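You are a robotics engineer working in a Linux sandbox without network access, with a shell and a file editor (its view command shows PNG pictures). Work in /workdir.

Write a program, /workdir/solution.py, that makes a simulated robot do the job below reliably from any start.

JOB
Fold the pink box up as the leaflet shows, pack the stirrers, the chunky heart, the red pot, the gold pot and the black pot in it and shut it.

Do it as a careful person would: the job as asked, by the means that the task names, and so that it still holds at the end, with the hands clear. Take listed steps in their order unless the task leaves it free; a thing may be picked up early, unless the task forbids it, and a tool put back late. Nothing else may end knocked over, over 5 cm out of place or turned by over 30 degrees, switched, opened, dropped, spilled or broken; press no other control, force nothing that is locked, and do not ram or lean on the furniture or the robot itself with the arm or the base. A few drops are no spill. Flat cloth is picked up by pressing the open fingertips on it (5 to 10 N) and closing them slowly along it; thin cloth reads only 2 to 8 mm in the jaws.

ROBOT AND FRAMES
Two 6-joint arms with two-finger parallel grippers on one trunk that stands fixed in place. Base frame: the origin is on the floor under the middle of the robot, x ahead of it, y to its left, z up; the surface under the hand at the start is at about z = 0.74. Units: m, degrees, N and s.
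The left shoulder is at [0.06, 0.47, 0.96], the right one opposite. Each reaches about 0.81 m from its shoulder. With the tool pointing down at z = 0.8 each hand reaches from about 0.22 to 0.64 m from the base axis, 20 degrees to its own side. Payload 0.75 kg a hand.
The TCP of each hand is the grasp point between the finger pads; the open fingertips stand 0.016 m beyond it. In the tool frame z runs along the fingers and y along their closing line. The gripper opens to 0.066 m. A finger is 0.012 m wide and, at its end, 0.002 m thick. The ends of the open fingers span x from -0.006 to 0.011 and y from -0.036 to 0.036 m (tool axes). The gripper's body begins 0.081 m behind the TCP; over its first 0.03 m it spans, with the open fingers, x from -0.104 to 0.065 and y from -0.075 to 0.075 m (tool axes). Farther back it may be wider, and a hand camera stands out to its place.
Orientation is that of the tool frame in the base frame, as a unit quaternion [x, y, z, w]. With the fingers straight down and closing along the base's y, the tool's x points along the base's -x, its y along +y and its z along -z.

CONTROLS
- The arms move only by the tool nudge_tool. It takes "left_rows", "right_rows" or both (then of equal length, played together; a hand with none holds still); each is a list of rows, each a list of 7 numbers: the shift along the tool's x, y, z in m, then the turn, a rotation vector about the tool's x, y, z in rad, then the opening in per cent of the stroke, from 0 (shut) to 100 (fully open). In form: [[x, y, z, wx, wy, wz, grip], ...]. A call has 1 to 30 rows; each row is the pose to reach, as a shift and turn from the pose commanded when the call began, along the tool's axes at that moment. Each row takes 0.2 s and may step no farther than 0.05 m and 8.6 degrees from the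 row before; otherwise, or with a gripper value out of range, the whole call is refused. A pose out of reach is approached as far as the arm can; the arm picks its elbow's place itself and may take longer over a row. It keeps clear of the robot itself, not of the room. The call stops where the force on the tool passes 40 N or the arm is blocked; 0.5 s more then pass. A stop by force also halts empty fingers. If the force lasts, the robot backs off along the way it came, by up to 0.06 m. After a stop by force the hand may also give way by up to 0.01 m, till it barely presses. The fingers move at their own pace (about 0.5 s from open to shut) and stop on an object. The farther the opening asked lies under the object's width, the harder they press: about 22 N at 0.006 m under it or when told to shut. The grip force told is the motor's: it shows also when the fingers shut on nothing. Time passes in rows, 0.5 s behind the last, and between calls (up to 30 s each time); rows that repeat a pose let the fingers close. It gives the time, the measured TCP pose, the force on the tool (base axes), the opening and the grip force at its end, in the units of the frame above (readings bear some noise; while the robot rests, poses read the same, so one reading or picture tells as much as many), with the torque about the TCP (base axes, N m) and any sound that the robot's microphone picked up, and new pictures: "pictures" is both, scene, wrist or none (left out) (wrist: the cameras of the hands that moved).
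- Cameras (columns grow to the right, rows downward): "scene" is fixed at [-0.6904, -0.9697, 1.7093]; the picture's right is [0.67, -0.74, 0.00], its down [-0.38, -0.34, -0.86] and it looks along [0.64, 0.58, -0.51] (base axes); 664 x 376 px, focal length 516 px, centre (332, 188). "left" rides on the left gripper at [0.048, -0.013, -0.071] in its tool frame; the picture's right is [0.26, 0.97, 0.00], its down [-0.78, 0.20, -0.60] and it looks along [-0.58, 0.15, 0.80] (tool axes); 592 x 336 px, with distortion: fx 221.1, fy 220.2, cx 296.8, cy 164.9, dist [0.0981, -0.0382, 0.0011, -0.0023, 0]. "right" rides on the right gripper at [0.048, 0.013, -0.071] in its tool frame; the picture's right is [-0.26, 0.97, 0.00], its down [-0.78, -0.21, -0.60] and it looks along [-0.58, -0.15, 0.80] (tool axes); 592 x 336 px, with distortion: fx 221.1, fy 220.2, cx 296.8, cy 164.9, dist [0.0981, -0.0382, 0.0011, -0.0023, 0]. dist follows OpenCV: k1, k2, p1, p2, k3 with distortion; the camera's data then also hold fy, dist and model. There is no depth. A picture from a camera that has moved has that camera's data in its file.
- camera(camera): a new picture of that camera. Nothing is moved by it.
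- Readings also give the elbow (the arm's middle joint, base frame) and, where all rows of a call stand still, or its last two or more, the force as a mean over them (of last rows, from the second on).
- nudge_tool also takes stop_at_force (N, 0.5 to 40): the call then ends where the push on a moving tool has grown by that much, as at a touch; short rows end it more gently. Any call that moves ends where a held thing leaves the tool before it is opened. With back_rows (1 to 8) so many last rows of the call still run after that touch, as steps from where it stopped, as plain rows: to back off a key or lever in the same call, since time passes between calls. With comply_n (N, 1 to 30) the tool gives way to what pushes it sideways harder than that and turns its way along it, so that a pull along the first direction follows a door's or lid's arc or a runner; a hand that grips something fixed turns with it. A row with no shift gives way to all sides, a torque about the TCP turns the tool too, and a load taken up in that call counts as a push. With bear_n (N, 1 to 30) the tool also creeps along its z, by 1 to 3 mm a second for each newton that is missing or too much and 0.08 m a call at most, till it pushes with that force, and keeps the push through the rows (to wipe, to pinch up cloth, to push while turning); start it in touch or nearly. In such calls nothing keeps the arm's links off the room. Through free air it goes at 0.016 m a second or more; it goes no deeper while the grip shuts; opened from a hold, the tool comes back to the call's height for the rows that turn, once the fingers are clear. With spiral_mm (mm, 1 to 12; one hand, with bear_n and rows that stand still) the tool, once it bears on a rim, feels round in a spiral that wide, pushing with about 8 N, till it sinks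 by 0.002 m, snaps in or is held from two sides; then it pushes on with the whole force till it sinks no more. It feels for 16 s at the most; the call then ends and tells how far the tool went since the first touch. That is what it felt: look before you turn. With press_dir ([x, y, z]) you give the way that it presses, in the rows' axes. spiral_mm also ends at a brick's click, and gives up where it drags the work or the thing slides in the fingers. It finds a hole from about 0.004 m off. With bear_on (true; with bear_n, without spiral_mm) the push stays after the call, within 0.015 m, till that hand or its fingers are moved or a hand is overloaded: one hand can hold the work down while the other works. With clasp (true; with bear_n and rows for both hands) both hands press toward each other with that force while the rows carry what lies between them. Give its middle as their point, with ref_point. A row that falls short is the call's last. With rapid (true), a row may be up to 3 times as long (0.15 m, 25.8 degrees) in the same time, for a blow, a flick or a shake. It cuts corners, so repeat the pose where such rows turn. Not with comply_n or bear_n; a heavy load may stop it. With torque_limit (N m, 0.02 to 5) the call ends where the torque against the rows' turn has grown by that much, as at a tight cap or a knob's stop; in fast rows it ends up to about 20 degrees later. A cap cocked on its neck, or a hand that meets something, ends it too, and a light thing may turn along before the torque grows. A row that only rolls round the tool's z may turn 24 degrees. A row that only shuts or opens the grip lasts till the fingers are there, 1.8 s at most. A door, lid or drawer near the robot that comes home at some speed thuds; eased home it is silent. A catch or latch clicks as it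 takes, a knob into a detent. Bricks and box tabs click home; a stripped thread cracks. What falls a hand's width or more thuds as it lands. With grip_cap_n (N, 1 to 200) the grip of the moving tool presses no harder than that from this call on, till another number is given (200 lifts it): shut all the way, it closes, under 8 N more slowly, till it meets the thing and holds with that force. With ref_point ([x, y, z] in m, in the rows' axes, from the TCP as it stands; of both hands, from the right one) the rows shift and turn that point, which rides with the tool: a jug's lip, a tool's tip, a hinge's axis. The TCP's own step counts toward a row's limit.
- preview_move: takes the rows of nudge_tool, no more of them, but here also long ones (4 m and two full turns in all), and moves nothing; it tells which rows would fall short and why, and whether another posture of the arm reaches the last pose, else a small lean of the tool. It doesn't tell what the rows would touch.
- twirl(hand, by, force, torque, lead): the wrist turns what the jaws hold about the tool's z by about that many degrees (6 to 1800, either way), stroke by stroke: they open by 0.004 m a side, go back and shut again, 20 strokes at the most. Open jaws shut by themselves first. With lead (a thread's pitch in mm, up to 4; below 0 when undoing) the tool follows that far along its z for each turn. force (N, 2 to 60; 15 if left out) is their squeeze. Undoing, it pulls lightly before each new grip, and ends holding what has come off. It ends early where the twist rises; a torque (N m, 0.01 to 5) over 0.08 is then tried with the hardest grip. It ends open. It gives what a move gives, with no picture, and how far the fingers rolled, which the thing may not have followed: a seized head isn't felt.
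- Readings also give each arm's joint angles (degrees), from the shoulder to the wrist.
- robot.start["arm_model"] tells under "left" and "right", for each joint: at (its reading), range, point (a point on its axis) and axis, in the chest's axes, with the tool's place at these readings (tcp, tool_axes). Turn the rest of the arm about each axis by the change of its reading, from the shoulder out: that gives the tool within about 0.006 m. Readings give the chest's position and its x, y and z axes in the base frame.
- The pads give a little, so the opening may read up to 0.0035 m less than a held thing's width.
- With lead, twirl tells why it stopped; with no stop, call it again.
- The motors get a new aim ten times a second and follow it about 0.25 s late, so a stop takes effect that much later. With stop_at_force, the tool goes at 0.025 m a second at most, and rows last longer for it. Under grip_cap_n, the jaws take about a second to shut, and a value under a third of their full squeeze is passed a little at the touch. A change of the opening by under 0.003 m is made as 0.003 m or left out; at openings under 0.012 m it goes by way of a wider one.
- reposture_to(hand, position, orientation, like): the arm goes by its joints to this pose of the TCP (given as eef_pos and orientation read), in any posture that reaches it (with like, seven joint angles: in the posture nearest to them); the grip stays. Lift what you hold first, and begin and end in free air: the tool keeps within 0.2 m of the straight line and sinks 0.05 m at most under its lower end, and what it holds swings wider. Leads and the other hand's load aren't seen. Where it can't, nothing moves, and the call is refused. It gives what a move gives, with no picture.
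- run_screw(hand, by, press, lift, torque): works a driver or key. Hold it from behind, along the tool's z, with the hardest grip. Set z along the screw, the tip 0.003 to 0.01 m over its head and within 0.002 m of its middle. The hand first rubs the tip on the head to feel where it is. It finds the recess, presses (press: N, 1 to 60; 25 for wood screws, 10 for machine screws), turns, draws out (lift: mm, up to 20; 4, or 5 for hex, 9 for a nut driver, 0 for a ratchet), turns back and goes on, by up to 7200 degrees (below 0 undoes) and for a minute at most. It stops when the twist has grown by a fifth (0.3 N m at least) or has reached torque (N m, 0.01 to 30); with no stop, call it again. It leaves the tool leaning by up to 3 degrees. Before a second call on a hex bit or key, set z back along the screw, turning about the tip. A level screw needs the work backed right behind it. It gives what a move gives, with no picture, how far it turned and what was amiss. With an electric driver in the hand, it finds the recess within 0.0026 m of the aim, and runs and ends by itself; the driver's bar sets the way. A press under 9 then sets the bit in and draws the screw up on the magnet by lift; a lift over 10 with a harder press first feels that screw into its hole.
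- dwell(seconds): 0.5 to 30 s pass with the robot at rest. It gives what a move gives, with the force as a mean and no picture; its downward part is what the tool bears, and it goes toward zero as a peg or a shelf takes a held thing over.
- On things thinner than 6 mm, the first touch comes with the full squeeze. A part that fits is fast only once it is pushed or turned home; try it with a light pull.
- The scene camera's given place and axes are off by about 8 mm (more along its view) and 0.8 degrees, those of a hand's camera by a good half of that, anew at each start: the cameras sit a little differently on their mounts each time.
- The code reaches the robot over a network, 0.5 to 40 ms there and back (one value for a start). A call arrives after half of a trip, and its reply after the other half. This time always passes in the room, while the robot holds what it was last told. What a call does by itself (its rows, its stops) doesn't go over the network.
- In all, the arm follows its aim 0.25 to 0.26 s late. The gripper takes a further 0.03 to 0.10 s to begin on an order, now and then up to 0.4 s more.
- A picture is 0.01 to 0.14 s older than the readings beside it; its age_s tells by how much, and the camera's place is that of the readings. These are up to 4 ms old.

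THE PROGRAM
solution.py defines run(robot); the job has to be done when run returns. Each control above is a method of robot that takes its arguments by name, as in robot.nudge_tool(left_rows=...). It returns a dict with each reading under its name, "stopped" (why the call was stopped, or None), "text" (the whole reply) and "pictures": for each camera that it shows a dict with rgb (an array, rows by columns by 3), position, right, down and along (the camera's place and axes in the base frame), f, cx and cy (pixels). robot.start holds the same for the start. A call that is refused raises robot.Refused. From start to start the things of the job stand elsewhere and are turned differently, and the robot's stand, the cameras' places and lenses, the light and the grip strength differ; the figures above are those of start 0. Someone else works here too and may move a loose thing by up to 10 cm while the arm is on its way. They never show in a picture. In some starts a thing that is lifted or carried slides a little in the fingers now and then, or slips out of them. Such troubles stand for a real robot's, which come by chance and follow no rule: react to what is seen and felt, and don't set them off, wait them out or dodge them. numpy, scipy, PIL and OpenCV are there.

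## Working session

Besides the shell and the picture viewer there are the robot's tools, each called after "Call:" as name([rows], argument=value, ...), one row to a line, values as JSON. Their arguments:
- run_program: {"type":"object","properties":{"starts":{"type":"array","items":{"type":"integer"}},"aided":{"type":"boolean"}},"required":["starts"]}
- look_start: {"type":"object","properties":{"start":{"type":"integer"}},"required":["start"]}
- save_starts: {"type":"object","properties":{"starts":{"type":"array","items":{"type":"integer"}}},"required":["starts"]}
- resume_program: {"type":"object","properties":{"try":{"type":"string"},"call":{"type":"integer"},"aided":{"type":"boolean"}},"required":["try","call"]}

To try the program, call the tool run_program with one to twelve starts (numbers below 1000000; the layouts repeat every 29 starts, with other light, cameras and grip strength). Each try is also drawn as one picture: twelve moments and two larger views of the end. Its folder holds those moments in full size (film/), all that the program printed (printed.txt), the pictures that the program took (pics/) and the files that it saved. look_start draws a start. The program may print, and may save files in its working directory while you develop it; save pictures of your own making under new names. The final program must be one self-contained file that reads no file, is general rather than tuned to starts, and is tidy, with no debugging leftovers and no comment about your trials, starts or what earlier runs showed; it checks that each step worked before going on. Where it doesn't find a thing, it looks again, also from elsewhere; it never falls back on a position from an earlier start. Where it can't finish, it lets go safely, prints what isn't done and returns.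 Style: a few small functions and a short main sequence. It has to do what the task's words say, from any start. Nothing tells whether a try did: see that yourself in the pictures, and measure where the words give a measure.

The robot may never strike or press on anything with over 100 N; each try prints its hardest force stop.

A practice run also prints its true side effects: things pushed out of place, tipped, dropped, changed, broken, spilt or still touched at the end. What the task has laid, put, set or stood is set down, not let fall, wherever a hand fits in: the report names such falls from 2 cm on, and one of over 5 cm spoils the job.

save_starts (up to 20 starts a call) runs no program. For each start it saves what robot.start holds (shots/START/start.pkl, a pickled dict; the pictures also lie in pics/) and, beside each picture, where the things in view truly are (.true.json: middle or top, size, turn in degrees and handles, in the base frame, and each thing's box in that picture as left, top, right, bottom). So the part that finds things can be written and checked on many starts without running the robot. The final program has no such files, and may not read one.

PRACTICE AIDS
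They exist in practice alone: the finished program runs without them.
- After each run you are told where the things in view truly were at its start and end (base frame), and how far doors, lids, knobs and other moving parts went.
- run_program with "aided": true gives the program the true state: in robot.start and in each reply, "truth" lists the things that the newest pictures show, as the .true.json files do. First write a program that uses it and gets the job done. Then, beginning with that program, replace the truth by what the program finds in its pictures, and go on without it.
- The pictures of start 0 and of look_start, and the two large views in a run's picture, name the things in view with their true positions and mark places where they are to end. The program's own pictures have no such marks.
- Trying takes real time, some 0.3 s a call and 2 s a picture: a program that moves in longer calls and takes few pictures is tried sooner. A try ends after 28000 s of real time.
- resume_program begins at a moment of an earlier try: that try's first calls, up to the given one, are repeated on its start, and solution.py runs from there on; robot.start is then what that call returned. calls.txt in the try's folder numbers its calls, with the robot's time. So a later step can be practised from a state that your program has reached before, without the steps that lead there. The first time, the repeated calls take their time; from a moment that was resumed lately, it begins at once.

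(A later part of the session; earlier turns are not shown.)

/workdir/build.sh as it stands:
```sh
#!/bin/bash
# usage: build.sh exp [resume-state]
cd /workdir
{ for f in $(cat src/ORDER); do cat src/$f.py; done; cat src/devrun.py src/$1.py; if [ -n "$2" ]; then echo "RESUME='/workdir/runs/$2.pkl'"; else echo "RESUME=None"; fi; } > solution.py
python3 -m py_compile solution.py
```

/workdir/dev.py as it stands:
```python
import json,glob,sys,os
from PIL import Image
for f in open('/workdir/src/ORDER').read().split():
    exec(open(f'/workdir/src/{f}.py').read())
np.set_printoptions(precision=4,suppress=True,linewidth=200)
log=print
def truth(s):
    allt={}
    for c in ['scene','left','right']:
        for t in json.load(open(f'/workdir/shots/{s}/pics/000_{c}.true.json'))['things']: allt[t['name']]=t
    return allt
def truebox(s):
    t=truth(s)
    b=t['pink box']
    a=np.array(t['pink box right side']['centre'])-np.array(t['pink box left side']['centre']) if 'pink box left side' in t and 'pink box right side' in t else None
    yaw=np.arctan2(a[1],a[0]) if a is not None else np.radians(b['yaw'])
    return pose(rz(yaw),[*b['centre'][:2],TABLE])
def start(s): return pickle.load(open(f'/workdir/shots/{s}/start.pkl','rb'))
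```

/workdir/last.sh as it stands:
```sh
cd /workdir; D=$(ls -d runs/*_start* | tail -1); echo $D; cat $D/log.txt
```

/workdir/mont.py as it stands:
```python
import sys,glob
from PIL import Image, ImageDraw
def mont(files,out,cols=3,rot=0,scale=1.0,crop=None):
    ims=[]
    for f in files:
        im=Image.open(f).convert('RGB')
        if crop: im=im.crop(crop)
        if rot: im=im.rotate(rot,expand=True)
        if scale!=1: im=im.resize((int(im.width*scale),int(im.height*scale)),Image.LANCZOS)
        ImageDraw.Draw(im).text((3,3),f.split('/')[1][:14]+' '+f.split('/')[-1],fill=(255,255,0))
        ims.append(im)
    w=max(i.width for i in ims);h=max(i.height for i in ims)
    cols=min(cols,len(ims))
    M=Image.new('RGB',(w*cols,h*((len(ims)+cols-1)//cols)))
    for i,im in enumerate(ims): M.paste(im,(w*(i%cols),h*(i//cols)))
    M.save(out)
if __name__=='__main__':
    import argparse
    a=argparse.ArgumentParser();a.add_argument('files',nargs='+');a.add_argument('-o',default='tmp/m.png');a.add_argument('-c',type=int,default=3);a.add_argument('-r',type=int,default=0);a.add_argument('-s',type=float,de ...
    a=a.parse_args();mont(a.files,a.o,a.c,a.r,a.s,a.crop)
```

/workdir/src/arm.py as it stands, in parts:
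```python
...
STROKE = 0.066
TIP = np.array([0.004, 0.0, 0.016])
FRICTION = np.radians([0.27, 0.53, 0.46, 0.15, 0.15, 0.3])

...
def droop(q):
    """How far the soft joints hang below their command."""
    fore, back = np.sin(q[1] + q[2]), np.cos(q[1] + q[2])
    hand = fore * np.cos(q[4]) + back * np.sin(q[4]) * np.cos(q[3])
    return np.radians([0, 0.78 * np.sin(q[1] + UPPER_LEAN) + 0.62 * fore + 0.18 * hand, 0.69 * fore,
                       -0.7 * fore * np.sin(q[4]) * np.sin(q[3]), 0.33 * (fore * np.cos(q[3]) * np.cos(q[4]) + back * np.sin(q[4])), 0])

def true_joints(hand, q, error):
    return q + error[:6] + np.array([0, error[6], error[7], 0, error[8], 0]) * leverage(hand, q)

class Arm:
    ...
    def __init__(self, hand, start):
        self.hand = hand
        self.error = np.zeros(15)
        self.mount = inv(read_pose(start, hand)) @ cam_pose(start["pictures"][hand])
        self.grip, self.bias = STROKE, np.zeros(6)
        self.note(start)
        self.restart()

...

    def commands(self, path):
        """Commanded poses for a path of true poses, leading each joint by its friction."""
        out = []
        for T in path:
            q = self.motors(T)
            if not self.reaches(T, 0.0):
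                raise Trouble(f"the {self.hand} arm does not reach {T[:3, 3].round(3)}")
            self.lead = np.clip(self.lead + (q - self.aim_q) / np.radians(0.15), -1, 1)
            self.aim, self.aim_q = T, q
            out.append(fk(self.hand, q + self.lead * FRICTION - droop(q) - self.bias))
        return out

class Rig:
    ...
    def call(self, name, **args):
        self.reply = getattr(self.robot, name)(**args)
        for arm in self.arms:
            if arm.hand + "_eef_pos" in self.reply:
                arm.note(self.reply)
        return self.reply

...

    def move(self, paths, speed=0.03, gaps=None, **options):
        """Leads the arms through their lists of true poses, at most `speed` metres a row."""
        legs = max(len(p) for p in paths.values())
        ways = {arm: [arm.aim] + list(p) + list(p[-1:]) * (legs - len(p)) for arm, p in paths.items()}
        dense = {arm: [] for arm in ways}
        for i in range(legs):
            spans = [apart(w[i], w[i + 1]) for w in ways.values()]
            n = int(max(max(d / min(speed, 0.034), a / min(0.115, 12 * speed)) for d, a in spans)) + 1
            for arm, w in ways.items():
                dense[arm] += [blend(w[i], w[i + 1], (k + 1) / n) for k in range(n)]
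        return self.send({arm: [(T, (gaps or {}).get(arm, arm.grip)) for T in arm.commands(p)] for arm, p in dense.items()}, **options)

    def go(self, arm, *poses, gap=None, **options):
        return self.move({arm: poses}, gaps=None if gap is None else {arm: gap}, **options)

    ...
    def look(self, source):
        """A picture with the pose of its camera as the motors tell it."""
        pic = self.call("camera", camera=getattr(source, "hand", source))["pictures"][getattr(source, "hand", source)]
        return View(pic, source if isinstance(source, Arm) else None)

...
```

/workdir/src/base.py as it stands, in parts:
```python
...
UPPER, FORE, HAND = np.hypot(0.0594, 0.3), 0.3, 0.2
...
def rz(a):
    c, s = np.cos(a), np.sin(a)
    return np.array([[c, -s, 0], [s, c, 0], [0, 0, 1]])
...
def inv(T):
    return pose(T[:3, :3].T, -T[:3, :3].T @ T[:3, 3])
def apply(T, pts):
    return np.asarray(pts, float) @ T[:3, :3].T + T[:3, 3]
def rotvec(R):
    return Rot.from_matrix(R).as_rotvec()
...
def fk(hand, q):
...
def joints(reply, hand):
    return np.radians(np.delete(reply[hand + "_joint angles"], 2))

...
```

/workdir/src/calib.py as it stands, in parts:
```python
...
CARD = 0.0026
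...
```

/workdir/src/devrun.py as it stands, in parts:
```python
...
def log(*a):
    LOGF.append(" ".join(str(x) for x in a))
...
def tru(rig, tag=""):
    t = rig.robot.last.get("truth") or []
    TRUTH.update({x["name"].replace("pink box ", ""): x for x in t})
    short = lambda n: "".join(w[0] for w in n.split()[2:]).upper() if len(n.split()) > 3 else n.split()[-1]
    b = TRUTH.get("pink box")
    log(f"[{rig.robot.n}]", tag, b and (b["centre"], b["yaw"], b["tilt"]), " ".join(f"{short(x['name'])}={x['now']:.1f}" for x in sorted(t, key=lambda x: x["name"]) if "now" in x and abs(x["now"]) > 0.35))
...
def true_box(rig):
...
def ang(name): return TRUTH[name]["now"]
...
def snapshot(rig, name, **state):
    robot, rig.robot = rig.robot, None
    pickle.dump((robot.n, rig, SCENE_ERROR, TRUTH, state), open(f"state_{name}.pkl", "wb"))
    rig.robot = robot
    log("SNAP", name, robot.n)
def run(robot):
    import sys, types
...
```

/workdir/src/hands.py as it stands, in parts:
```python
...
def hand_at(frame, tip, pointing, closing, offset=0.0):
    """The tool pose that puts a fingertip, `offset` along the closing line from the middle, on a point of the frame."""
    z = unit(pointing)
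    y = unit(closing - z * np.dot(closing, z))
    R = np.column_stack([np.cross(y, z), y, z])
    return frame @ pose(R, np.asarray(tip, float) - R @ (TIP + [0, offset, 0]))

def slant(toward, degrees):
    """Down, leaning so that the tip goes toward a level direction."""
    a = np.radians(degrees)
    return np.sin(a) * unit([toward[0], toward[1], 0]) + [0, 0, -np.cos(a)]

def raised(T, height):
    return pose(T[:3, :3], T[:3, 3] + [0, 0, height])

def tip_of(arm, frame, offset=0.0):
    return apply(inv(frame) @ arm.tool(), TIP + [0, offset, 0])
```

```bash
cd /workdir; ./last.sh
```

```text
runs/014_start11
[26]  ([0.345, -0.037, 0.741], 166.0, 0) 
--- 10 0.018
[27] above B[-152.4   -0.7   14.2] A[-86.4  -0.7  17.2] gap 0.066 0.0 [1.3 0.3 3.1] ([0.345, -0.037, 0.741], 166.0, 0) 
[28] down B[-153.4   -1.3    1. ] A[-88.   -1.4   3.5] gap 0.0655 0.0 [-10.8 -12.6  18.7] ([0.345, -0.037, 0.741], 166.0, 0) 
[29] shut B[-150.9   -6.5    1.7] A[-91.6  -6.3   3.7] gap 0.0593 7.9 [ -9.8 -10.6  15.7] ([0.35, -0.033, 0.741], 166.0, 0) 
[31] lean 0 B[-151.    -6.4    4.4] A[-91.8  -6.2   3.9] gap 0.0592 8.1 [9.5 8.9 9.9] ([0.35, -0.033, 0.741], 166.0, 0) LS=3.3
[32] lean -2 B[-150.8   -6.3    6.2] A[-91.7  -6.2   3.7] gap 0.0592 8.2 [ 9.   8.1 10.7] ([0.35, -0.033, 0.741], 166.0, 0) LS=5.6
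[33] lean -4 B[-150.7   -6.4    8.5] A[-91.9  -6.4   3.7] gap 0.059 8.1 [ 6.1  5.5 10.4] ([0.35, -0.033, 0.741], 166.0, 0) LS=8.1
[35] lean -8 B[-150.    -6.3   12.4] A[-91.9  -6.4   3.6] gap 0.0588 7.7 [ 4.5  3.7 11.4] ([0.35, -0.033, 0.741], 166.0, 0) LS=12.3
[36] lean -16 B[-137.4   -8.3   16.5] A[-95.9  -8.3   4.2] gap 0.0433 0.1 [-1.6 -1.8  7.4] ([0.354, -0.032, 0.741], 166.0, 0) 
[38] open B[-154.8   -7.6   23.7] A[-92.3  -8.    4. ] gap 0.0655 0.1 [2.2 1.1 8.3] ([0.351, -0.032, 0.741], 166.0, 0) 
[39] up B[-147.8   -0.8   51.6] A[-84.3  -0.6  33.5] gap 0.066 0.1 [-0.5 -1.  -6.2] ([0.349, -0.034, 0.741], 166.0, 0) 
--- 16 0.024
[40] above B[-152.8   -0.4   15.7] A[-86.9  -0.5  18.1] gap 0.066 0.1 [-16.  -15.1   2.3] ([0.349, -0.034, 0.741], 166.0, 0) 
[41] down B[-154.8   -5.9    1.1] A[-88.9  -5.8   3.5] gap 0.066 0.2 [-15.1 -15.6  22.1] ([0.351, -0.032, 0.741], 166.0, 0) 
[42] shut B[-150.    -8.7    2.1] A[-102.3   -8.9    3.5] gap 0.0478 15.2 [-10.4 -10.1  19.2] ([0.353, -0.031, 0.741], 166.0, 0) FW=0.4 LBE=0.4 LS=1.9
[44] lean 0 B[-149.9   -8.6    5.4] A[-106.2   -9.1    4.3] gap 0.0437 10.8 [ 7.5  4.3 12. ] ([0.353, -0.031, 0.741], 166.0, 0) FW=0.4 LBE=0.4 LS=5.5
[45] open B[-163.5   -8.1    6.2] A[-98.5  -8.8   3.9] gap 0.0651 0.0 [ 3.   0.9 10.2] ([0.345, -0.03, 0.741], 167.0, 0) LBE=0.5
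[46] up B[-151.     1.5   23.4] A[-85.4   1.3  23.3] gap 0.0656 0.0 [-0.2 -0.2 -5.8] ([0.34, -0.033, 0.741], 167.0, 0) LBE=0.5
--- 22 0.028
[47] above B[-151.2   -0.9   14.9] A[-85.7  -1.   17.4] gap 0.0656 0.0 [2.1 2.8 3.6] ([0.34, -0.033, 0.741], 167.0, 0) LBE=0.5
[48] down B[-155.4   -9.1    1.3] A[-89.4  -8.9   3.5] gap 0.066 1.0 [-13.7 -15.3  24.4] ([0.345, -0.027, 0.741], 167.0, 0) LBE=0.5
[49] shut B[-149.4  -12.9    2.7] A[-102.1  -12.9    3.9] gap 0.0473 19.2 [-5.1 -6.9 21.6] ([0.344, -0.024, 0.741], 168.0, 0) FW=0.6 LBE=0.5 LFE=0.5 LS=2.8
[51] lean 0 B[-149.2  -12.9    5.3] A[-104.7  -13.2    4.3] gap 0.0445 13.0 [10.4 10.  13.8] ([0.344, -0.024, 0.741], 168.0, 0) FW=0.6 LBE=0.5 LFE=0.5 LS=5.6
[52] open B[-162.7  -11.6    5.7] A[-97.9 -12.1   3.7] gap 0.0649 0.0 [ 8.   5.5 13.2] ([0.337, -0.024, 0.741], 168.0, 0) FW=0.4 LBE=0.5 LFE=0.5
[53] up B[-150.6   -0.1   20.7] A[-85.   -0.   20.7] gap 0.0656 0.1 [ 5.3  4.6 -4.5] ([0.331, -0.028, 0.741], 168.0, 0) LBE=0.5 LFE=0.5
real 28 cpu 1
```

```bash
cd /workdir; cat > fit6.py <<'EOF'
exec(open('dev.py').read())
def jac(hand,q):
    T=fk(hand,q); J=[]
    for e in np.eye(6):
        T2=fk(hand,q+1e-6*e); J.append(np.r_[T2[:3,3]-T[:3,3],rotvec(T2[:3,:3]@T[:3,:3].T)]/1e-6)
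    return np.array(J).T
rows=[]
for r in ['010_start11','012_start11','013_start11','014_start11']:
    tr=pickle.load(open(f'runs/{r}/track.pkl','rb')); H=pickle.load(open(f'runs/{r}/hist.pkl','rb'))
    for t in tr:
        h=t[0]
        for n,name,rep in H:
            if np.allclose(rep.get(h+'_contact_force',[99]*3),t[4]) and np.allclose(joints(rep,h),t[2]):
                w=np.r_[t[4],rep[h+'_wrist_torque']]
                if t[2][4]>0.4: rows.append((t[2],t[1],jac(h,t[2]).T@w,t[3],r))
                break
print(len(rows))
for j in range(6):
    e=np.array([(x[0]-x[1]-droop(x[0]))[j] for x in rows]); tau=np.array([x[2][j] for x in rows])
    A=np.c_[tau,np.ones(len(e))]; c=np.linalg.lstsq(A,e,rcond=None)[0]
    print(j+1,'K',round(1/c[0],1),'off deg',np.degrees(c[1]).round(2),'rms',np.degrees((A@c-e).std()).round(2),'range',np.degrees(e.std()).round(2))
EOF
python3 fit6.py
```

```text
137
1 K 233.5 off deg -0.06 rms 0.27 range 0.32
2 K 343.4 off deg -0.23 rms 0.7 range 0.87
3 K 316.4 off deg -0.1 rms 0.4 range 0.73
4 K -4078.9 off deg 0.01 rms 0.3 range 0.3
5 K 2107.1 off deg 0.08 rms 0.54 range 0.55
6 K 19.9 off deg -0.05 rms 0.3 range 0.45
```

```bash
cd /workdir; cat >> fit6.py <<'EOF'
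print()
for x in rows[-28:]:
    print(np.degrees(x[0]-x[1]-droop(x[0])).round(2),x[2].round(2))
EOF
python3 fit6.py | tail -28
```

```text
[-0.24 -1.59 -0.64  0.04  0.83 -0.03] [-0.1  -7.48 -4.08  0.46 -0.07 -0.02]
[-0.34 -0.5  -1.06  0.69  0.81 -0.71] [-0.76 -6.55 -5.73  0.06 -2.21 -0.27]
[-0.13 -0.66 -0.7   0.45  0.2  -0.67] [ 0.   -5.78 -5.42  0.09 -2.24 -0.19]
[-0.14 -0.35 -1.1   0.55  0.6  -0.72] [ 0.51 -5.44 -5.3   0.08 -2.2  -0.12]
[ 0.01 -0.29 -1.21  0.27  0.64 -0.58] [ 0.06 -4.34 -4.36 -0.37 -1.76 -0.12]
[ 0.37  0.61 -0.51 -0.18 -0.3  -0.16] [ 0.38  0.08 -2.79  0.14 -1.96 -0.08]
[-0.43 -0.34 -1.27 -0.03  0.7   0.12] [-0.53 -1.83 -1.04  0.03 -0.06  0.14]
[-0.43 -2.25 -0.14 -0.26  1.71  0.23] [-0.88 -6.78  0.15 -0.37  3.99  0.18]
[-0.43 -2.05 -0.45  0.24  0.9  -0.07] [-0.27 -5.95 -0.09  0.38  3.12 -0.03]
[-0.43 -1.17 -1.08  0.49  0.78 -0.79] [-0.09 -7.76 -6.13  0.32 -2.05 -0.15]
[-0.38 -0.99 -1.37  0.47  1.09 -0.87] [-0.22 -7.98 -6.11  0.2  -1.87 -0.16]
[-0.35 -1.11 -1.12  0.23  0.78 -0.57] [-0.06 -7.29 -5.19  0.17 -1.41 -0.19]
[-0.41 -1.02 -1.24  0.41  0.93 -0.87] [-0.17 -7.25 -4.69  0.01 -0.9  -0.18]
[ 0.06 -0.88 -1.05  0.26  0.54 -0.65] [ 0.05 -3.72 -1.36 -0.12  0.32 -0.09]
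[-0.44 -1.08 -1.15 -0.55  0.24 -0.35] [-0.43 -4.93 -2.92 -0.47 -0.34 -0.07]
[-0.24  1.25 -0.76 -0.09  0.91  0.09] [-0.28  3.58  2.07  0.24  0.23  0.11]
[ 0.21 -0.59 -0.04 -0.61  0.23  0.41] [ 0.29  2.79  5.35 -0.08  4.38  0.06]
[ 0.11 -2.46 -0.66  0.16  1.9   0.04] [-0.26 -7.88  0.31  0.04  4.99  0.11]
[-0.19 -1.96 -1.76  0.36  1.59 -0.06] [ 0.04 -8.03 -1.26  0.41  3.22  0.08]
[-0.72 -1.51 -1.52  0.19  0.35 -0.32] [-1.19 -8.46 -5.65  0.03 -1.48 -0.09]
[-0.82 -1.81 -0.92 -0.22 -0.45 -0.22] [-0.71 -6.52 -3.78 -0.13 -0.6  -0.14]
[-0.32  1.06  0.49 -0.12 -0.47 -0.12] [ 0.04  3.25  1.59 -0.11 -0.1  -0.04]
[-0.3  -1.09  0.36 -0.23 -0.46  0.27] [ 0.16 -2.56 -1.85  0.13 -0.53  0.1 ]
[-0.3  -2.44 -1.56  0.03  2.38  0.02] [-0.24 -9.07 -0.2   0.37  5.11 -0.16]
[-0.5  -2.55 -1.56  0.33  1.07 -0.08] [ -0.67 -10.24  -3.18   0.34   2.33   0.04]
[-0.61 -1.84 -1.84  0.69  0.29 -0.64] [ -0.17 -10.51  -7.82   0.41  -2.54  -0.08]
[-0.81 -1.84 -1.64  0.19  0.09 -0.44] [-0.99 -9.25 -6.28 -0.   -1.63 -0.06]
[-0.21  1.08 -0.1  -0.02 -0.26 -0.34] [-0.27  1.13 -0.89 -0.09 -1.56 -0.08]
```

```bash
cd /workdir; cat > fit7.py <<'EOF'
exec(open('fit6.py').read().split('print(len(rows))')[0].replace("rows.append((t[2],t[1],jac(h,t[2]).T@w,t[3],r))","rows.append((t[2],t[1],jac(h,t[2]),w,h))"))
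for j in range(6):
    e=np.array([(x[0]-x[1]-droop(x[0]))[j] for x in rows])
    f=np.array([x[2][:3,j]@x[3][:3] for x in rows]); t=np.array([x[2][3:,j]@x[3][3:] for x in rows])
    fw=np.array([x[2][3:,j]@np.cross(fk(x[4],x[0])[:3,2]*HAND,x[3][:3]) for x in rows])
    for nm,A in (('f,t',np.c_[f,t,np.ones(len(e))]),('fwrist,fhand,t',np.c_[f-fw,fw,t,np.ones(len(e))])):
        c=np.linalg.lstsq(A,e,rcond=None)[0]
        print(j+1,nm,(c*1e3).round(2),'rms',np.degrees((A@c-e).std()).round(2),'range',np.degrees(e.std()).round(2))
EOF
python3 fit7.py
```

```text
1 f,t [  3.54 -10.52  -1.06] rms 0.25 range 0.32
1 fwrist,fhand,t [ 8.21  0.56 -6.71 -0.43] rms 0.2 range 0.32
2 f,t [ 2.64 -2.21 -4.02] rms 0.7 range 0.87
2 fwrist,fhand,t [ 3.96 -1.37 10.34 -2.14] rms 0.28 range 0.87
3 f,t [  2.67 -14.73  -0.94] rms 0.36 range 0.73
3 fwrist,fhand,t [ 4.32  1.88 -3.51 -0.6 ] rms 0.34 range 0.73
4 f,t [-3.48 15.64 -0.31] rms 0.27 range 0.3
4 fwrist,fhand,t [778887.02     -3.41     14.27     -0.38] rms 0.26 range 0.3
5 f,t [ 0.54 34.65 -0.1 ] rms 0.36 range 0.55
5 fwrist,fhand,t [2571905.69       0.36      28.45      -0.26] rms 0.35 range 0.55
6 f,t [ 0.   50.16 -0.96] rms 0.3 range 0.45
6 fwrist,fhand,t [-7.5439e+09  7.5439e+09  4.9560e+01 -8.9000e-01] rms 0.3 range 0.45
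```

```bash
cd /workdir; python3 - <<'EOF'
s=open('src/arm.py').read()
s=s.replace('''FRICTION = np''','''COMPLIANCE = np.array([0.007, 0.0038, 0.0044, 0.025, 0.027, 0.05])
FRICTION = np''')
s=s.replace('''def true_joints(hand, q, error):''','''def give(hand, q, force):
    """How far the command has to lead the joints for the fingertips to push with a force."""
    if not force.any():
        return 0.0
    tip = apply(fk(hand, q), TIP)
    return COMPLIANCE * [(apply(fk(hand, q + 1e-6 * e), TIP) - tip) @ force * 1e6 for e in np.eye(6)]

def true_joints(hand, q, error):''')
s=s.replace("self.grip, self.bias = STROKE, np.zeros(6)\n","self.grip, self.bias, self.push = STROKE, np.zeros(6), np.zeros(3)\n")
s=s.replace('''    def commands(self, path):
        """Commanded poses for a path of true poses, leading each joint by its friction."""
        out = []
        for T in path:''','''    def commands(self, path, push=None):
        """Commanded poses for a path of true poses, leading each joint by its friction and load."""
        out, before = [], self.push
        self.push = before if push is None else np.array(push, float)
        for i, T in enumerate(path):''')
s=s.replace("- droop(q) - self.bias))","- droop(q) - self.bias + give(self.hand, q, force)))")
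s=s.replace('''            self.aim, self.aim_q = T, q
''','''            self.aim, self.aim_q = T, q
            force = before + (self.push - before) * (i + 1) / len(path)
''')
s=s.replace("def move(self, paths, speed=0.03, gaps=None, **options):","def move(self, paths, speed=0.03, gaps={}, pushes={}, **options):")
s=s.replace("(gaps or {}).get(arm, arm.grip)) for T in arm.commands(p)]","gaps.get(arm, arm.grip)) for T in arm.commands(p, pushes.get(arm))]")
s=s.replace('''    def go(self, arm, *poses, gap=None, **options):
        return self.move({arm: poses}, gaps=None if gap is None else {arm: gap}, **options)''','''    def go(self, arm, *poses, gap=None, push=None, **options):
        return self.move({arm: poses}, gaps={} if gap is None else {arm: gap}, pushes={arm: push}, **options)

    def press(self, arm, force):
        return self.go(arm, arm.aim, arm.aim, push=force)''')
open('src/arm.py','w').write(s)
s=open('src/devrun.py').read()
s=s.replace("            rig.robot = robot\n        else","            rig.robot = robot\n            for a in rig.arms: a.__dict__.setdefault('push', np.zeros(3))\n        else")
open('src/devrun.py','w').write(s)
EOF
cat > src/e8.py <<'EOF'
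def experiment(rig, box=None):
    L,R=rig.arms
    rig.go(L,L.aim);tru(rig)
    t0=true_box(rig)
    def show(tag):
        g=R.gap/2
        tru(rig,f"{tag} B{(tip_of(R,B,-g)*1e3).round(1)} A{(tip_of(R,B,g)*1e3).round(1)} gap {R.gap} {rig.reply['right_gripper_force']} {R.force}")
    first=True
    for cap,press in [(13,22),(16,26)]:
        B=true_box(rig)@inv(t0)@box
        def P(x,z,lean,g=0.06): return hand_at(B,[x,0.0,z],slant(X,lean),X,g/2)
        log('---',cap,press)
        x=-0.0875
        rig.go(R,*([P(x,0.12,2.5)] if first else []),P(x,0.015,2.5),gap=0.066);first=False;show('above')
        rig.go(R,P(x,CARD,2.5),speed=0.006);show('down')
        rig.press(R,[0,0,-press]);show('press')
        rig.go(R,R.aim,R.aim,R.aim,gap=0.03,grip_cap_n=cap);show('shut')
        for lean in (-2,-6,-10,-14,-18,-22,-26,-30,-35):
            rig.go(R,P(x,CARD,lean),speed=0.004);show(f'lean {lean}')
            if lean in(-14,-26): rig.look(R)
            if R.gap<0.035: break
        if ang('left side')>8: snapshot(rig,'up',box=B)
        rig.go(R,R.aim,gap=0.066);show('open')
        rig.go(R,raised(R.aim,0.05),push=[0,0,0]);show('up')
        if ang('left side')>8: break
EOF
./build.sh e8 011_start11/state_cal
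```

```text
(no output)
```

Call:
resume_program(try="011_start11", call=25, aided=true)

```text
start 11: the program ran to its end; ended at 74 s after 25 calls; force stops 0; side effects: none; picture: runs/015_start11/film.png
truly, at the start (base frame, m): pink box middle [0.345, -0.037, 0.741], turned 166.0 degrees; stirrers middle [0.307, 0.361, 0.748], turned 99.0 degrees; pink box inside top [0.344, -0.039, 0.743], turned 166.0 degrees; chunky heart middle [0.427, 0.291, 0.749], turned -54.0 degrees; red pot middle [0.362, 0.205, 0.755], turned 173.0 degrees; gold pot middle [0.585, 0.246, 0.755], turned 53.0 degrees; black pot middle [0.507, 0.189, 0.755], turned -34.0 degrees; pink box right side middle [0.226, -0.008, 0.741], turned to 0.0 degrees (shut 90.0, open 0.0); pink box right front ear middle [0.254, 0.101, 0.741], turned to -0.0 degrees (shut 90.0, open 0.0); pink box front wall middle [0.372, 0.072, 0.741], turned to -0.0 degrees (shut 90.0, open 0.0); pink box right back ear middle [0.199, -0.116, 0.741], turned to 0.0 degrees (shut 90.0, open 0.0); pink box back wall middle [0.318, -0.146, 0.741], turned to -0.0 degrees (shut 90.0, open 0.0); pink box wall top middle [0.379, 0.1, 0.741], turned to -0.0 degrees (shut 90.0, open 0.0); pink box inner wall middle [0.386, 0.127, 0.741], turned to -0.0 degrees (shut 90.0, open 0.0); pink box left side middle [0.463, -0.067, 0.741], turned to 0.0 degrees (shut 90.0, open 0.0); pink box left front ear middle [0.49, 0.042, 0.741], turned to -0.0 degrees (shut 90.0, open 0.0)
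truly, at the end (base frame, m): pink box middle [0.328, -0.045, 0.741], turned 165.0 degrees; stirrers middle [0.307, 0.361, 0.748], turned 99.0 degrees; pink box inside top [0.328, -0.047, 0.743], turned 165.0 degrees; chunky heart middle [0.427, 0.291, 0.749], turned -54.0 degrees; red pot middle [0.362, 0.205, 0.755], turned 173.0 degrees; gold pot middle [0.585, 0.246, 0.755], turned 53.0 degrees; black pot middle [0.507, 0.189, 0.755], turned -34.0 degrees; pink box left side middle [0.446, -0.078, 0.743], turned to 4.1 degrees (shut 90.0, open 0.0); pink box left front ear middle [0.475, 0.031, 0.743], turned to 0.0 degrees (shut 90.0, open 0.0); pink box left back ear middle [0.416, -0.185, 0.743], turned to 0.1 degrees (shut 90.0, open 0.0); pink box front wall middle [0.358, 0.063, 0.742], turned to 0.2 degrees (shut 90.0, open 0.0); pink box back wall middle [0.298, -0.154, 0.741], turned to 0.0 degrees (shut 90.0, open 0.0); pink box wall top middle [0.365, 0.091, 0.742], turned to -0.0 degrees (shut 90.0, open 0.0); pink box inner wall middle [0.373, 0.118, 0.742], turned to -0.0 degrees (shut 90.0, open 0.0); box leaflet middle [0.677, -0.088, 0.873], turned -92.0 degrees; pink box left lid wing middle [0.377, -0.289, 0.742], turned to 0.1 degrees (shut 90.0, open 0.0)
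truly, parts that move: pink box right side turns from 90 (shut) to 0 (open) degrees: 0 at the start, 0 to 0 on the way, 0 at the end; pink box right front ear turns from 90 (shut) to 0 (open) degrees: -0 at the start, -0 to -0 on the way, -0 at the end; pink box front wall turns from 90 (shut) to 0 (open) degrees: -0 at the start, -0 to 0.4 on the way, 0.2 at the end; pink box right back ear turns from 90 (shut) to 0 (open) degrees: 0 at the start, 0 to 0 on the way, 0 at the end; pink box back wall turns from 90 (shut) to 0 (open) degrees: -0 at the start, -0 to 0.2 on the way, 0 at the end; pink box wall top turns from 90 (shut) to 0 (open) degrees: -0 at the start, -0 to -0 on the way, -0 at the end; pink box inner wall turns from 90 (shut) to 0 (open) degrees: -0 at the start, -0 to -0 on the way, -0 at the end; pink box left side turns from 90 (shut) to 0 (open) degrees: 0 at the start, 0 to 20.3 on the way, 4.1 at the end
```

```bash
cd /workdir; ./last.sh
```

```text
runs/015_start11
[26]  ([0.345, -0.037, 0.741], 166.0, 0) 
--- 13 22
[27] above B[-152.4   -0.8   14.7] A[-86.5  -0.7  17.7] gap 0.066 0.0 [2.3 1.4 3.2] ([0.345, -0.037, 0.741], 166.0, 0) 
[28] down B[-152.6   -0.8    2.6] A[-86.7  -0.8   5.7] gap 0.066 0.0 [2.6 1.3 2.7] ([0.345, -0.037, 0.741], 166.0, 0) 
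[29] press B[-152.6   -0.1    0.9] A[-86.7   0.2   3.4] gap 0.066 0.1 [10.4  8.4 24.7] ([0.345, -0.037, 0.741], 166.0, 0) 
[30] shut B[-148.7   -0.3    1. ] A[-88.5   0.1   3.6] gap 0.0602 12.0 [ 7.5  7.7 24.5] ([0.347, -0.038, 0.741], 166.0, 0) 
[31] lean -2 B[-148.8    0.2    5.1] A[-89.    0.4   3.5] gap 0.0598 11.6 [10.2  8.2 17.3] ([0.347, -0.038, 0.741], 166.0, 0) LS=4.8
[32] lean -6 B[-148.3    0.5    9.4] A[-88.9   0.4   3.7] gap 0.0597 11.2 [11.2  9.4 16.2] ([0.347, -0.038, 0.741], 166.0, 0) LS=9.3
[33] lean -10 B[-147.3    0.7   13.6] A[-88.8   0.3   3.9] gap 0.0593 12.7 [-0.3 -4.1 17.1] ([0.346, -0.038, 0.741], 166.0, 0) LS=13.7
[34] lean -14 B[-146.5    1.2   17.2] A[-89.1   0.5   3.7] gap 0.059 11.8 [10.9  8.9 16.7] ([0.346, -0.038, 0.741], 166.0, 0) LS=17.6
[36] lean -18 B[-122.     0.9   12.9] A[-92.9   0.7   4.1] gap 0.0304 0.0 [ 4.1  6.4 16.4] ([0.35, -0.038, 0.741], 165.0, 0) LS=1.6
[37] open B[-150.2    3.4   23.8] A[-88.9   2.3   3.9] gap 0.0644 0.1 [ 6.   2.  18.3] ([0.346, -0.039, 0.741], 165.0, 0) LS=1.8
[38] up B[-145.1    0.8   68.3] A[-82.3   0.4  48.2] gap 0.066 0.0 [-1.8 -2.3 -4.8] ([0.341, -0.041, 0.741], 165.0, 0) LS=1.8
--- 16 26
[39] above B[-151.7   -0.1   14.4] A[-85.8  -0.1  17.2] gap 0.066 0.0 [-14.7 -12.9   2.2] ([0.341, -0.041, 0.741], 165.0, 0) LS=1.8
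[40] down B[-153.1   -3.8    5.8] A[-87.1  -3.8   8.2] gap 0.066 0.1 [0.8 1.2 4.3] ([0.341, -0.041, 0.741], 165.0, 0) LS=1.8
[41] press B[-153.    -2.1    0.9] A[-87.   -2.1   3.5] gap 0.066 0.1 [-2.5 -1.1 25.8] ([0.341, -0.041, 0.741], 165.0, 0) LS=1.8
[42] shut B[-150.4   -2.     1.4] A[-90.3  -2.    3.8] gap 0.0602 14.1 [-1.2 -0.5 26.8] ([0.344, -0.042, 0.741], 165.0, 0) LS=1.6
[43] lean -2 B[-150.    -2.     5.6] A[-90.3  -2.    3.8] gap 0.0598 14.3 [13.3 11.4 17.8] ([0.344, -0.042, 0.741], 165.0, 0) LS=6.5
[44] lean -6 B[-149.4   -1.4    9.8] A[-90.   -1.5   3.7] gap 0.0597 15.2 [13.3 12.8 18.4] ([0.344, -0.042, 0.741], 165.0, 0) LS=11.5
[45] lean -10 B[-148.    -0.4   13.4] A[-89.5  -1.    3.7] gap 0.0593 14.9 [13.4 11.4 18.8] ([0.343, -0.042, 0.741], 165.0, 0) LS=15.9
[46] lean -14 B[-147.1   -0.1   17.5] A[-89.6  -0.7   4.1] gap 0.059 14.0 [13.4 11.8 18.3] ([0.343, -0.042, 0.741], 165.0, 0) LS=20.3
[48] lean -18 B[-126.3    1.9   12.9] A[-96.1   1.5   3.8] gap 0.0315 0.1 [ 7.7  6.3 17. ] ([0.339, -0.043, 0.741], 165.0, 0) LS=4.1
[49] open B[-151.3    4.7   23.1] A[-90.2   3.2   3.9] gap 0.0641 0.0 [ 8.5  3.9 19.8] ([0.334, -0.043, 0.741], 165.0, 0) FW=0.4 LS=4.1
[50] up B[-145.5   -0.2   67.6] A[-82.7  -0.3  47.4] gap 0.066 0.0 [-1.2 -1.2 -4.8] ([0.328, -0.045, 0.741], 165.0, 0) LS=4.1
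real 22 cpu 1
```

```bash
cd /workdir; python3 - <<'EOF'
exec(open('dev.py').read())
H=pickle.load(open('runs/015_start11/hist.pkl','rb'))
Rb=rz(np.radians(166))
for n,name,r in H:
    if 'right_wrist_torque' in r: print(n,(Rb.T@r['right_contact_force']).round(1),(Rb.T@r['right_wrist_torque']).round(2),r['right_finger_gap'],r['right_gripper_force'])
print(H[5][2]['text'])
print([t for t in H[5][2]['truth'] if 'left side' in t['name']])
EOF
python3 mont.py runs/015_start11/pics/*right.png -c 2 -r 180 -o tmp/m.png; ls runs/015_start11/pics
```

```text
26 [ 2.4  1.4 -1. ] [-0.09  0.01 -0.09] 0.066 0.1
27 [-1.9 -1.9  3.2] [ 0.16 -0.03 -0.09] 0.066 0.0
28 [-2.2 -1.9  2.7] [ 0.21 -0.02 -0.1 ] 0.066 0.0
29 [ -8.1 -10.7  24.7] [ 0.42 -0.01 -0.06] 0.066 0.1
30 [-5.4 -9.3 24.5] [ 0.38 -0.25 -0.05] 0.0602 12.0
31 [ -7.9 -10.4  17.3] [ 0.09 -0.69  0.41] 0.0598 11.6
32 [ -8.6 -11.8  16.2] [ 0.12 -0.7   0.37] 0.0597 11.2
33 [-0.7  4.1 17.1] [-0.22 -0.46  0.16] 0.0593 12.7
34 [ -8.4 -11.3  16.7] [ 0.13 -0.68  0.1 ] 0.059 11.8
36 [-2.4 -7.2 16.4] [ 0.16 -0.33 -0.01] 0.0304 0.0
37 [-5.3 -3.4 18.3] [ 0.08 -0.36  0.2 ] 0.0644 0.1
38 [ 1.2  2.7 -4.8] [-0.16 -0.06 -0.15] 0.066 0.0
39 [11.1 16.1  2.2] [-0.05  0.15 -0.08] 0.066 0.0
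40 [-0.5 -1.4  4.3] [ 0.18 -0.01 -0.12] 0.066 0.1
41 [ 2.2  1.7 25.8] [ 0.28  0.45 -0.13] 0.066 0.1
42 [ 1.   0.8 26.8] [ 0.28 -0.1  -0.01] 0.0602 14.1
43 [-10.1 -14.3  17.8] [ 0.09 -0.66  0.25] 0.0598 14.3
44 [ -9.8 -15.6  18.4] [ 0.15 -0.69  0.15] 0.0597 15.2
45 [-10.2 -14.3  18.8] [ 0.1  -0.73  0.19] 0.0593 14.9
46 [-10.1 -14.7  18.3] [ 0.23 -0.69  0.18] 0.059 14.0
48 [-5.9 -8.  17. ] [ 0.1  -0.    0.01] 0.0315 0.1
49 [-7.3 -5.8 19.8] [ 0.15 -0.32  0.18] 0.0641 0.0
50 [ 0.9  1.5 -4.8] [-0.16 -0.04 -0.14] 0.066 0.0
time: 51.5
left_eef_pos: [0.301, 0.2677, 0.9802]
left_orientation: [0.372, 0.928, -0.008, 0.003]
left_contact_force: [3.7, -4.0, -0.3]
left_wrist_torque: [-0.01, -0.09, -0.07]
left_finger_gap: 0.066
left_gripper_force: 0.0
left_joint angles: [39.5, -6.6, 0.0, 113.0, 0.8, 73.0, -4.4]
left_elbow: [0.0788, 0.4541, 1.265]
right_eef_pos: [0.4622, -0.0668, 0.7591]
right_orientation: [-0.578, 0.816, 0.001, -0.002]
right_contact_force: [10.2, 8.2, 17.3]
right_wrist_torque: [0.08, 0.69, 0.41]
right_finger_gap: 0.0598
right_gripper_force: 11.6
right_joint angles: [45.0, 59.3, 0.0, 50.8, 0.1, 70.1, -25.7]
right_elbow: [0.264, -0.2659, 1.062]
right joints allow a turn about the tool's z of: [200.0, -150.0]
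chest position: [-0.0002, 0.0, 0.96]
chest axes: [[1.0, 0.0, 0.0002], [0.0, 1.0, 0.0], [-0.0002, 0.0, 1.0]]
[{'name': 'pink box left side', 'centre': [0.465, -0.067, 0.744], 'moves': 'turns', 'axis': [-0.24, -0.97, 0.0], 'pivot': [0.44, -0.061, 0.741], 'now': 4.8, 'shut_open': [90.0, 0.0]}]
044_right.json
044_right.png
059_right.json
059_right.png
```

View /workdir/tmp/m.png

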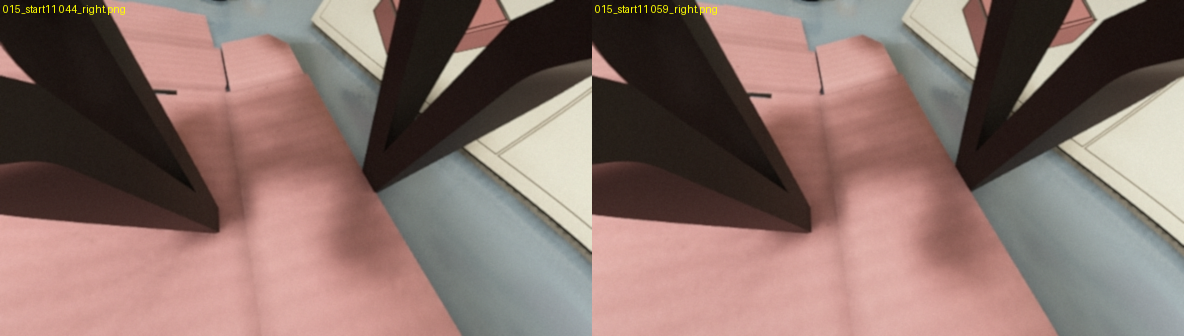

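```bash
cd /workdir; cat > src/e8.py <<'EOF'
def experiment(rig, box=None):
    L,R=rig.arms
    rig.go(L,L.aim);tru(rig)
    t0=true_box(rig)
    def show(tag):
        g=R.gap/2
        tru(rig,f"{tag} B{(tip_of(R,B,-g)*1e3).round(1)} A{(tip_of(R,B,g)*1e3).round(1)} gap {R.gap} {rig.reply['right_gripper_force']} {R.force} {(B[:3,:3].T@rig.reply['right_wrist_torque'])[1]:.2f}")
    cap,press=17,28
    B=box
    def P(x,z,lean,g=0.06): return hand_at(B,[x,0.0,z],slant(X,lean),X,g/2)
    x=-0.0875
    rig.go(R,P(x,0.12,2.5),P(x,0.015,2.5),gap=0.066)
    rig.go(R,P(x,CARD,2.5),speed=0.006)
    rig.press(R,[0,0,-press]);show('press')
    for top in (15,17,20,24,28,33):
        log('---',top)
        rig.go(R,R.aim,R.aim,R.aim,gap=0.03,grip_cap_n=cap);show('shut')
        rig.go(R,P(x,CARD,-top),speed=0.006);show(f'lean {top}')
        rig.call('dwell',seconds=2);show('dwell')
        rig.go(R,R.aim,gap=0.066);show('open')
        rig.go(R,P(x,CARD,2.5),speed=0.006);show('back')
        if ang('left side')>25: break
    snapshot(rig,'up',box=B)
EOF
./build.sh e8 011_start11/state_cal
```

```text
(no output)
```

Call:
resume_program(try="011_start11", call=25, aided=true)

```text
start 11: the program ran to its end; ended at 118 s after 34 calls; force stops 0; side effects: kit box is still touched; picture: runs/016_start11/film.png
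truly, at the start (base frame, m): pink box middle [0.345, -0.037, 0.741], turned 166.0 degrees; stirrers middle [0.307, 0.361, 0.748], turned 99.0 degrees; pink box inside top [0.344, -0.039, 0.743], turned 166.0 degrees; chunky heart middle [0.427, 0.291, 0.749], turned -54.0 degrees; red pot middle [0.362, 0.205, 0.755], turned 173.0 degrees; gold pot middle [0.585, 0.246, 0.755], turned 53.0 degrees; black pot middle [0.507, 0.189, 0.755], turned -34.0 degrees; pink box right side middle [0.226, -0.008, 0.741], turned to 0.0 degrees (shut 90.0, open 0.0); pink box right front ear middle [0.254, 0.101, 0.741], turned to -0.0 degrees (shut 90.0, open 0.0); pink box front wall middle [0.372, 0.072, 0.741], turned to -0.0 degrees (shut 90.0, open 0.0); pink box right back ear middle [0.199, -0.116, 0.741], turned to 0.0 degrees (shut 90.0, open 0.0); pink box back wall middle [0.318, -0.146, 0.741], turned to -0.0 degrees (shut 90.0, open 0.0); pink box wall top middle [0.379, 0.1, 0.741], turned to -0.0 degrees (shut 90.0, open 0.0); pink box inner wall middle [0.386, 0.127, 0.741], turned to -0.0 degrees (shut 90.0, open 0.0); pink box left side middle [0.463, -0.067, 0.741], turned to 0.0 degrees (shut 90.0, open 0.0); pink box left front ear middle [0.49, 0.042, 0.741], turned to -0.0 degrees (shut 90.0, open 0.0)
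truly, at the end (base frame, m): pink box middle [0.343, -0.038, 0.741], turned 165.0 degrees; stirrers middle [0.307, 0.361, 0.748], turned 99.0 degrees; chunky heart middle [0.427, 0.291, 0.749], turned -54.0 degrees; red pot middle [0.362, 0.205, 0.755], turned 173.0 degrees; gold pot middle [0.585, 0.246, 0.755], turned 53.0 degrees; black pot middle [0.507, 0.189, 0.755], turned -34.0 degrees; pink box left side middle [0.458, -0.07, 0.753], turned to 27.6 degrees (shut 90.0, open 0.0); pink box left front ear middle [0.487, 0.038, 0.753], turned to -0.0 degrees (shut 90.0, open 0.0); pink box left back ear middle [0.428, -0.178, 0.753], turned to 0.1 degrees (shut 90.0, open 0.0); pink box front wall middle [0.373, 0.07, 0.742], turned to 0.9 degrees (shut 90.0, open 0.0); pink box back wall middle [0.313, -0.147, 0.741], turned to 0.1 degrees (shut 90.0, open 0.0); pink box wall top middle [0.38, 0.098, 0.742], turned to -0.2 degrees (shut 90.0, open 0.0); pink box inner wall middle [0.388, 0.125, 0.743], turned to -0.1 degrees (shut 90.0, open 0.0); box leaflet middle [0.677, -0.088, 0.873], turned -92.0 degrees; pink box left lid wing middle [0.391, -0.283, 0.742], turned to 0.1 degrees (shut 90.0, open 0.0); pink box right side middle [0.225, -0.006, 0.742], turned to 0.1 degrees (shut 90.0, open 0.0)
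truly, parts that move: pink box right side turns from 90 (shut) to 0 (open) degrees: 0 at the start, 0 to 0.1 on the way, 0.1 at the end; pink box right front ear turns from 90 (shut) to 0 (open) degrees: -0 at the start, -0 to -0 on the way, -0 at the end; pink box front wall turns from 90 (shut) to 0 (open) degrees: -0 at the start, -0 to 0.9 on the way, 0.9 at the end; pink box right back ear turns from 90 (shut) to 0 (open) degrees: 0 at the start, 0 to 0 on the way, 0 at the end; pink box back wall turns from 90 (shut) to 0 (open) degrees: -0 at the start, -0 to 0.2 on the way, 0.1 at the end; pink box wall top turns from 90 (shut) to 0 (open) degrees: -0 at the start, -0.2 to -0 on the way, -0.2 at the end; pink box inner wall turns from 90 (shut) to 0 (open) degrees: -0 at the start, -0.1 to -0 on the way, -0.1 at the end; pink box left side turns from 90 (shut) to 0 (open) degrees: 0 at the start, 0 to 56 on the way, 27.6 at the end
```

```bash
cd /workdir; ./last.sh
```

```text
runs/016_start11
[26]  ([0.345, -0.037, 0.741], 166.0, 0) 
[29] press B[-152.8   -0.1    0.9] A[-86.9  -0.    3.4] gap 0.066 0.1 [13.3 10.7 30.6] -0.42 ([0.345, -0.037, 0.741], 166.0, 0) 
--- 15
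[30] shut B[-149.1   -0.4    1.1] A[-89.   -0.2   3.5] gap 0.0602 15.3 [-1.5 -1.7 29.6] -0.50 ([0.347, -0.038, 0.741], 166.0, 0) 
[31] lean 15 B[-146.4    1.    18.4] A[-89.3  -0.    3.8] gap 0.059 14.9 [10.6  9.7 21.6] -0.76 ([0.347, -0.038, 0.741], 166.0, 0) LS=19.0
[32] dwell B[-146.3    1.2   18.4] A[-89.2   0.1   3.8] gap 0.059 14.5 [10.4  7.4 21.7] -0.79 ([0.347, -0.038, 0.741], 166.0, 0) LS=19.0
[33] open B[-150.7    1.6   20.1] A[-88.4   0.3   4. ] gap 0.0643 0.1 [12.6  9.4 21.2] -0.51 ([0.346, -0.038, 0.741], 166.0, 0) LS=4.7
[34] back B[-154.4    0.7    1.3] A[-88.6   0.1   3.6] gap 0.0658 0.0 [-10.3 -10.3  26.8] -0.39 ([0.346, -0.038, 0.741], 166.0, 0) LS=4.7
--- 17
[35] shut B[-150.2    0.6    1.1] A[-91.6   0.3   3.5] gap 0.0587 14.8 [-3.1 -2.8 28.1] -0.13 ([0.348, -0.038, 0.741], 166.0, 0) LS=4.5
[36] lean 17 B[-143.1    2.7   17.9] A[-96.9   1.9   4. ] gap 0.0483 14.3 [13.3 10.4 21. ] -0.55 ([0.344, -0.038, 0.741], 165.0, 0) FW=0.4 LS=22.6
[37] dwell B[-143.     3.    17.7] A[-96.9   2.2   3.9] gap 0.0481 16.2 [10.9  9.7 20.1] -0.29 ([0.343, -0.038, 0.741], 165.0, 0) FW=0.4 LS=22.4
[38] open B[-154.1    4.3   22.3] A[-92.9   2.8   4. ] gap 0.0638 0.0 [11.6  8.7 21.4] -0.42 ([0.34, -0.037, 0.741], 165.0, 0) FW=0.4 LS=7.7
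[39] back B[-158.1    3.7    1.4] A[-92.5   2.9   3.6] gap 0.0656 0.1 [ -9.8 -11.5  27.5] -0.64 ([0.34, -0.037, 0.741], 165.0, 0) FW=0.4 LS=7.7
--- 20
[40] shut B[-145.6    2.4    0.9] A[-97.    2.    3.1] gap 0.0486 15.6 [-0.8 -2.7 29.7] -0.55 ([0.344, -0.038, 0.742], 165.0, 0) LS=7.6
[41] lean 20 B[-141.1    3.8   19.8] A[-95.9   2.6   4.1] gap 0.0479 16.5 [ 5.5  2.7 20.3] -0.47 ([0.343, -0.037, 0.741], 165.0, 0) LS=29.5
[42] dwell B[-141.     3.9   19.9] A[-95.8   2.8   4.1] gap 0.0479 15.6 [ 6.   2.  20.4] -0.48 ([0.343, -0.037, 0.741], 165.0, 0) LS=29.6
[43] open B[-152.2    5.3   25.3] A[-92.3   3.6   4. ] gap 0.0636 0.1 [ 7.9  3.9 21.1] -0.40 ([0.34, -0.037, 0.741], 165.0, 0) FW=0.6 LS=11.0
[44] back B[-157.9    3.9    1.1] A[-92.1   3.3   3.6] gap 0.0658 0.1 [-12.  -11.8  29.7] 0.18 ([0.339, -0.037, 0.741], 165.0, 0) FW=0.6 LS=11.0
--- 24
[45] shut B[-145.8    2.8    1.2] A[-97.6   2.6   3.5] gap 0.0483 14.2 [-1.3 -2.  29.8] -0.51 ([0.345, -0.038, 0.742], 165.0, 0) FW=0.6 LS=10.9
[46] lean 24 B[-140.7    4.1   22.6] A[-97.    3.    4.2] gap 0.0474 14.3 [12.9 10.3 20.2] -0.61 ([0.344, -0.037, 0.741], 164.0, 0) FW=0.6 LS=36.7
[47] dwell B[-140.4    4.3   22.6] A[-96.9   3.1   4.2] gap 0.0473 14.6 [12.4 10.1 20.8] -0.58 ([0.344, -0.037, 0.741], 164.0, 0) FW=0.6 LS=36.9
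[48] open B[-151.7    5.2   29.3] A[-93.5   3.3   4. ] gap 0.0634 0.0 [ 7.3  2.2 22.2] -0.42 ([0.341, -0.037, 0.741], 164.0, 0) FW=0.6 LS=15.2
[49] back B[-159.     4.1    1.3] A[-93.5   3.    3.6] gap 0.0656 0.1 [-10.1 -11.1  28.8] -0.63 ([0.341, -0.037, 0.741], 164.0, 0) FW=0.6 LS=15.2
--- 28
[50] shut B[-144.     3.1    1.1] A[-97.5   2.8   3.4] gap 0.0466 15.1 [-6.  -7.  29.5] -0.54 ([0.345, -0.038, 0.742], 164.0, 0) FW=0.6 LS=15.1
[51] lean 28 B[-138.1    3.4   24.4] A[-97.5   2.5   4. ] gap 0.0454 13.7 [11.4 10.1 21.8] -0.60 ([0.345, -0.037, 0.741], 164.0, 0) FW=0.6 LS=45.3
[52] dwell B[-137.8    3.6   24.7] A[-97.4   2.6   4. ] gap 0.0454 16.1 [ 9.4  7.2 22.3] -0.55 ([0.345, -0.037, 0.741], 164.0, 0) FW=0.6 LS=45.6
[53] open B[-151.     5.    33.2] A[-95.1   3.1   3.9] gap 0.0631 0.0 [ 7.7  3.  23.5] -0.22 ([0.343, -0.037, 0.741], 164.0, 0) FW=0.9 LS=20.6
[54] back B[-160.1    3.9    1.4] A[-94.6   2.8   3.6] gap 0.0655 0.0 [-8.5 -9.  26.3] -0.56 ([0.342, -0.037, 0.741], 164.0, 0) FW=0.8 LS=20.6
--- 33
[55] shut B[-142.4    2.8    1.1] A[-97.7   2.5   3.4] gap 0.0447 15.4 [-12.9 -12.6  29.8] -0.52 ([0.345, -0.039, 0.741], 165.0, 0) FW=0.7 LS=20.6
[56] lean 33 B[-134.4    2.8   27.1] A[-98.    1.6   4.6] gap 0.0428 15.7 [10.4 10.1 20.5] -0.48 ([0.345, -0.038, 0.741], 165.0, 0) FW=0.6 LS=55.9
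[57] dwell B[-134.4    2.9   27. ] A[-97.9   1.7   4.6] gap 0.0428 15.3 [ 9.6  9.2 20.9] -0.44 ([0.345, -0.038, 0.741], 165.0, 0) FW=0.6 LS=56.0
[58] open B[-148.4    4.6   37.5] A[-95.3   2.2   4.3] gap 0.0627 0.1 [10.1  3.5 23.9] -0.39 ([0.343, -0.038, 0.741], 165.0, 0) FW=0.9 LS=27.6
[59] back B[-160.     3.2    1.2] A[-94.6   2.1   3.3] gap 0.0655 0.1 [ -8.1 -11.5  27.6] -0.62 ([0.343, -0.038, 0.741], 165.0, 0) FW=0.9 LS=27.6
SNAP up 59
real 50 cpu 0
```

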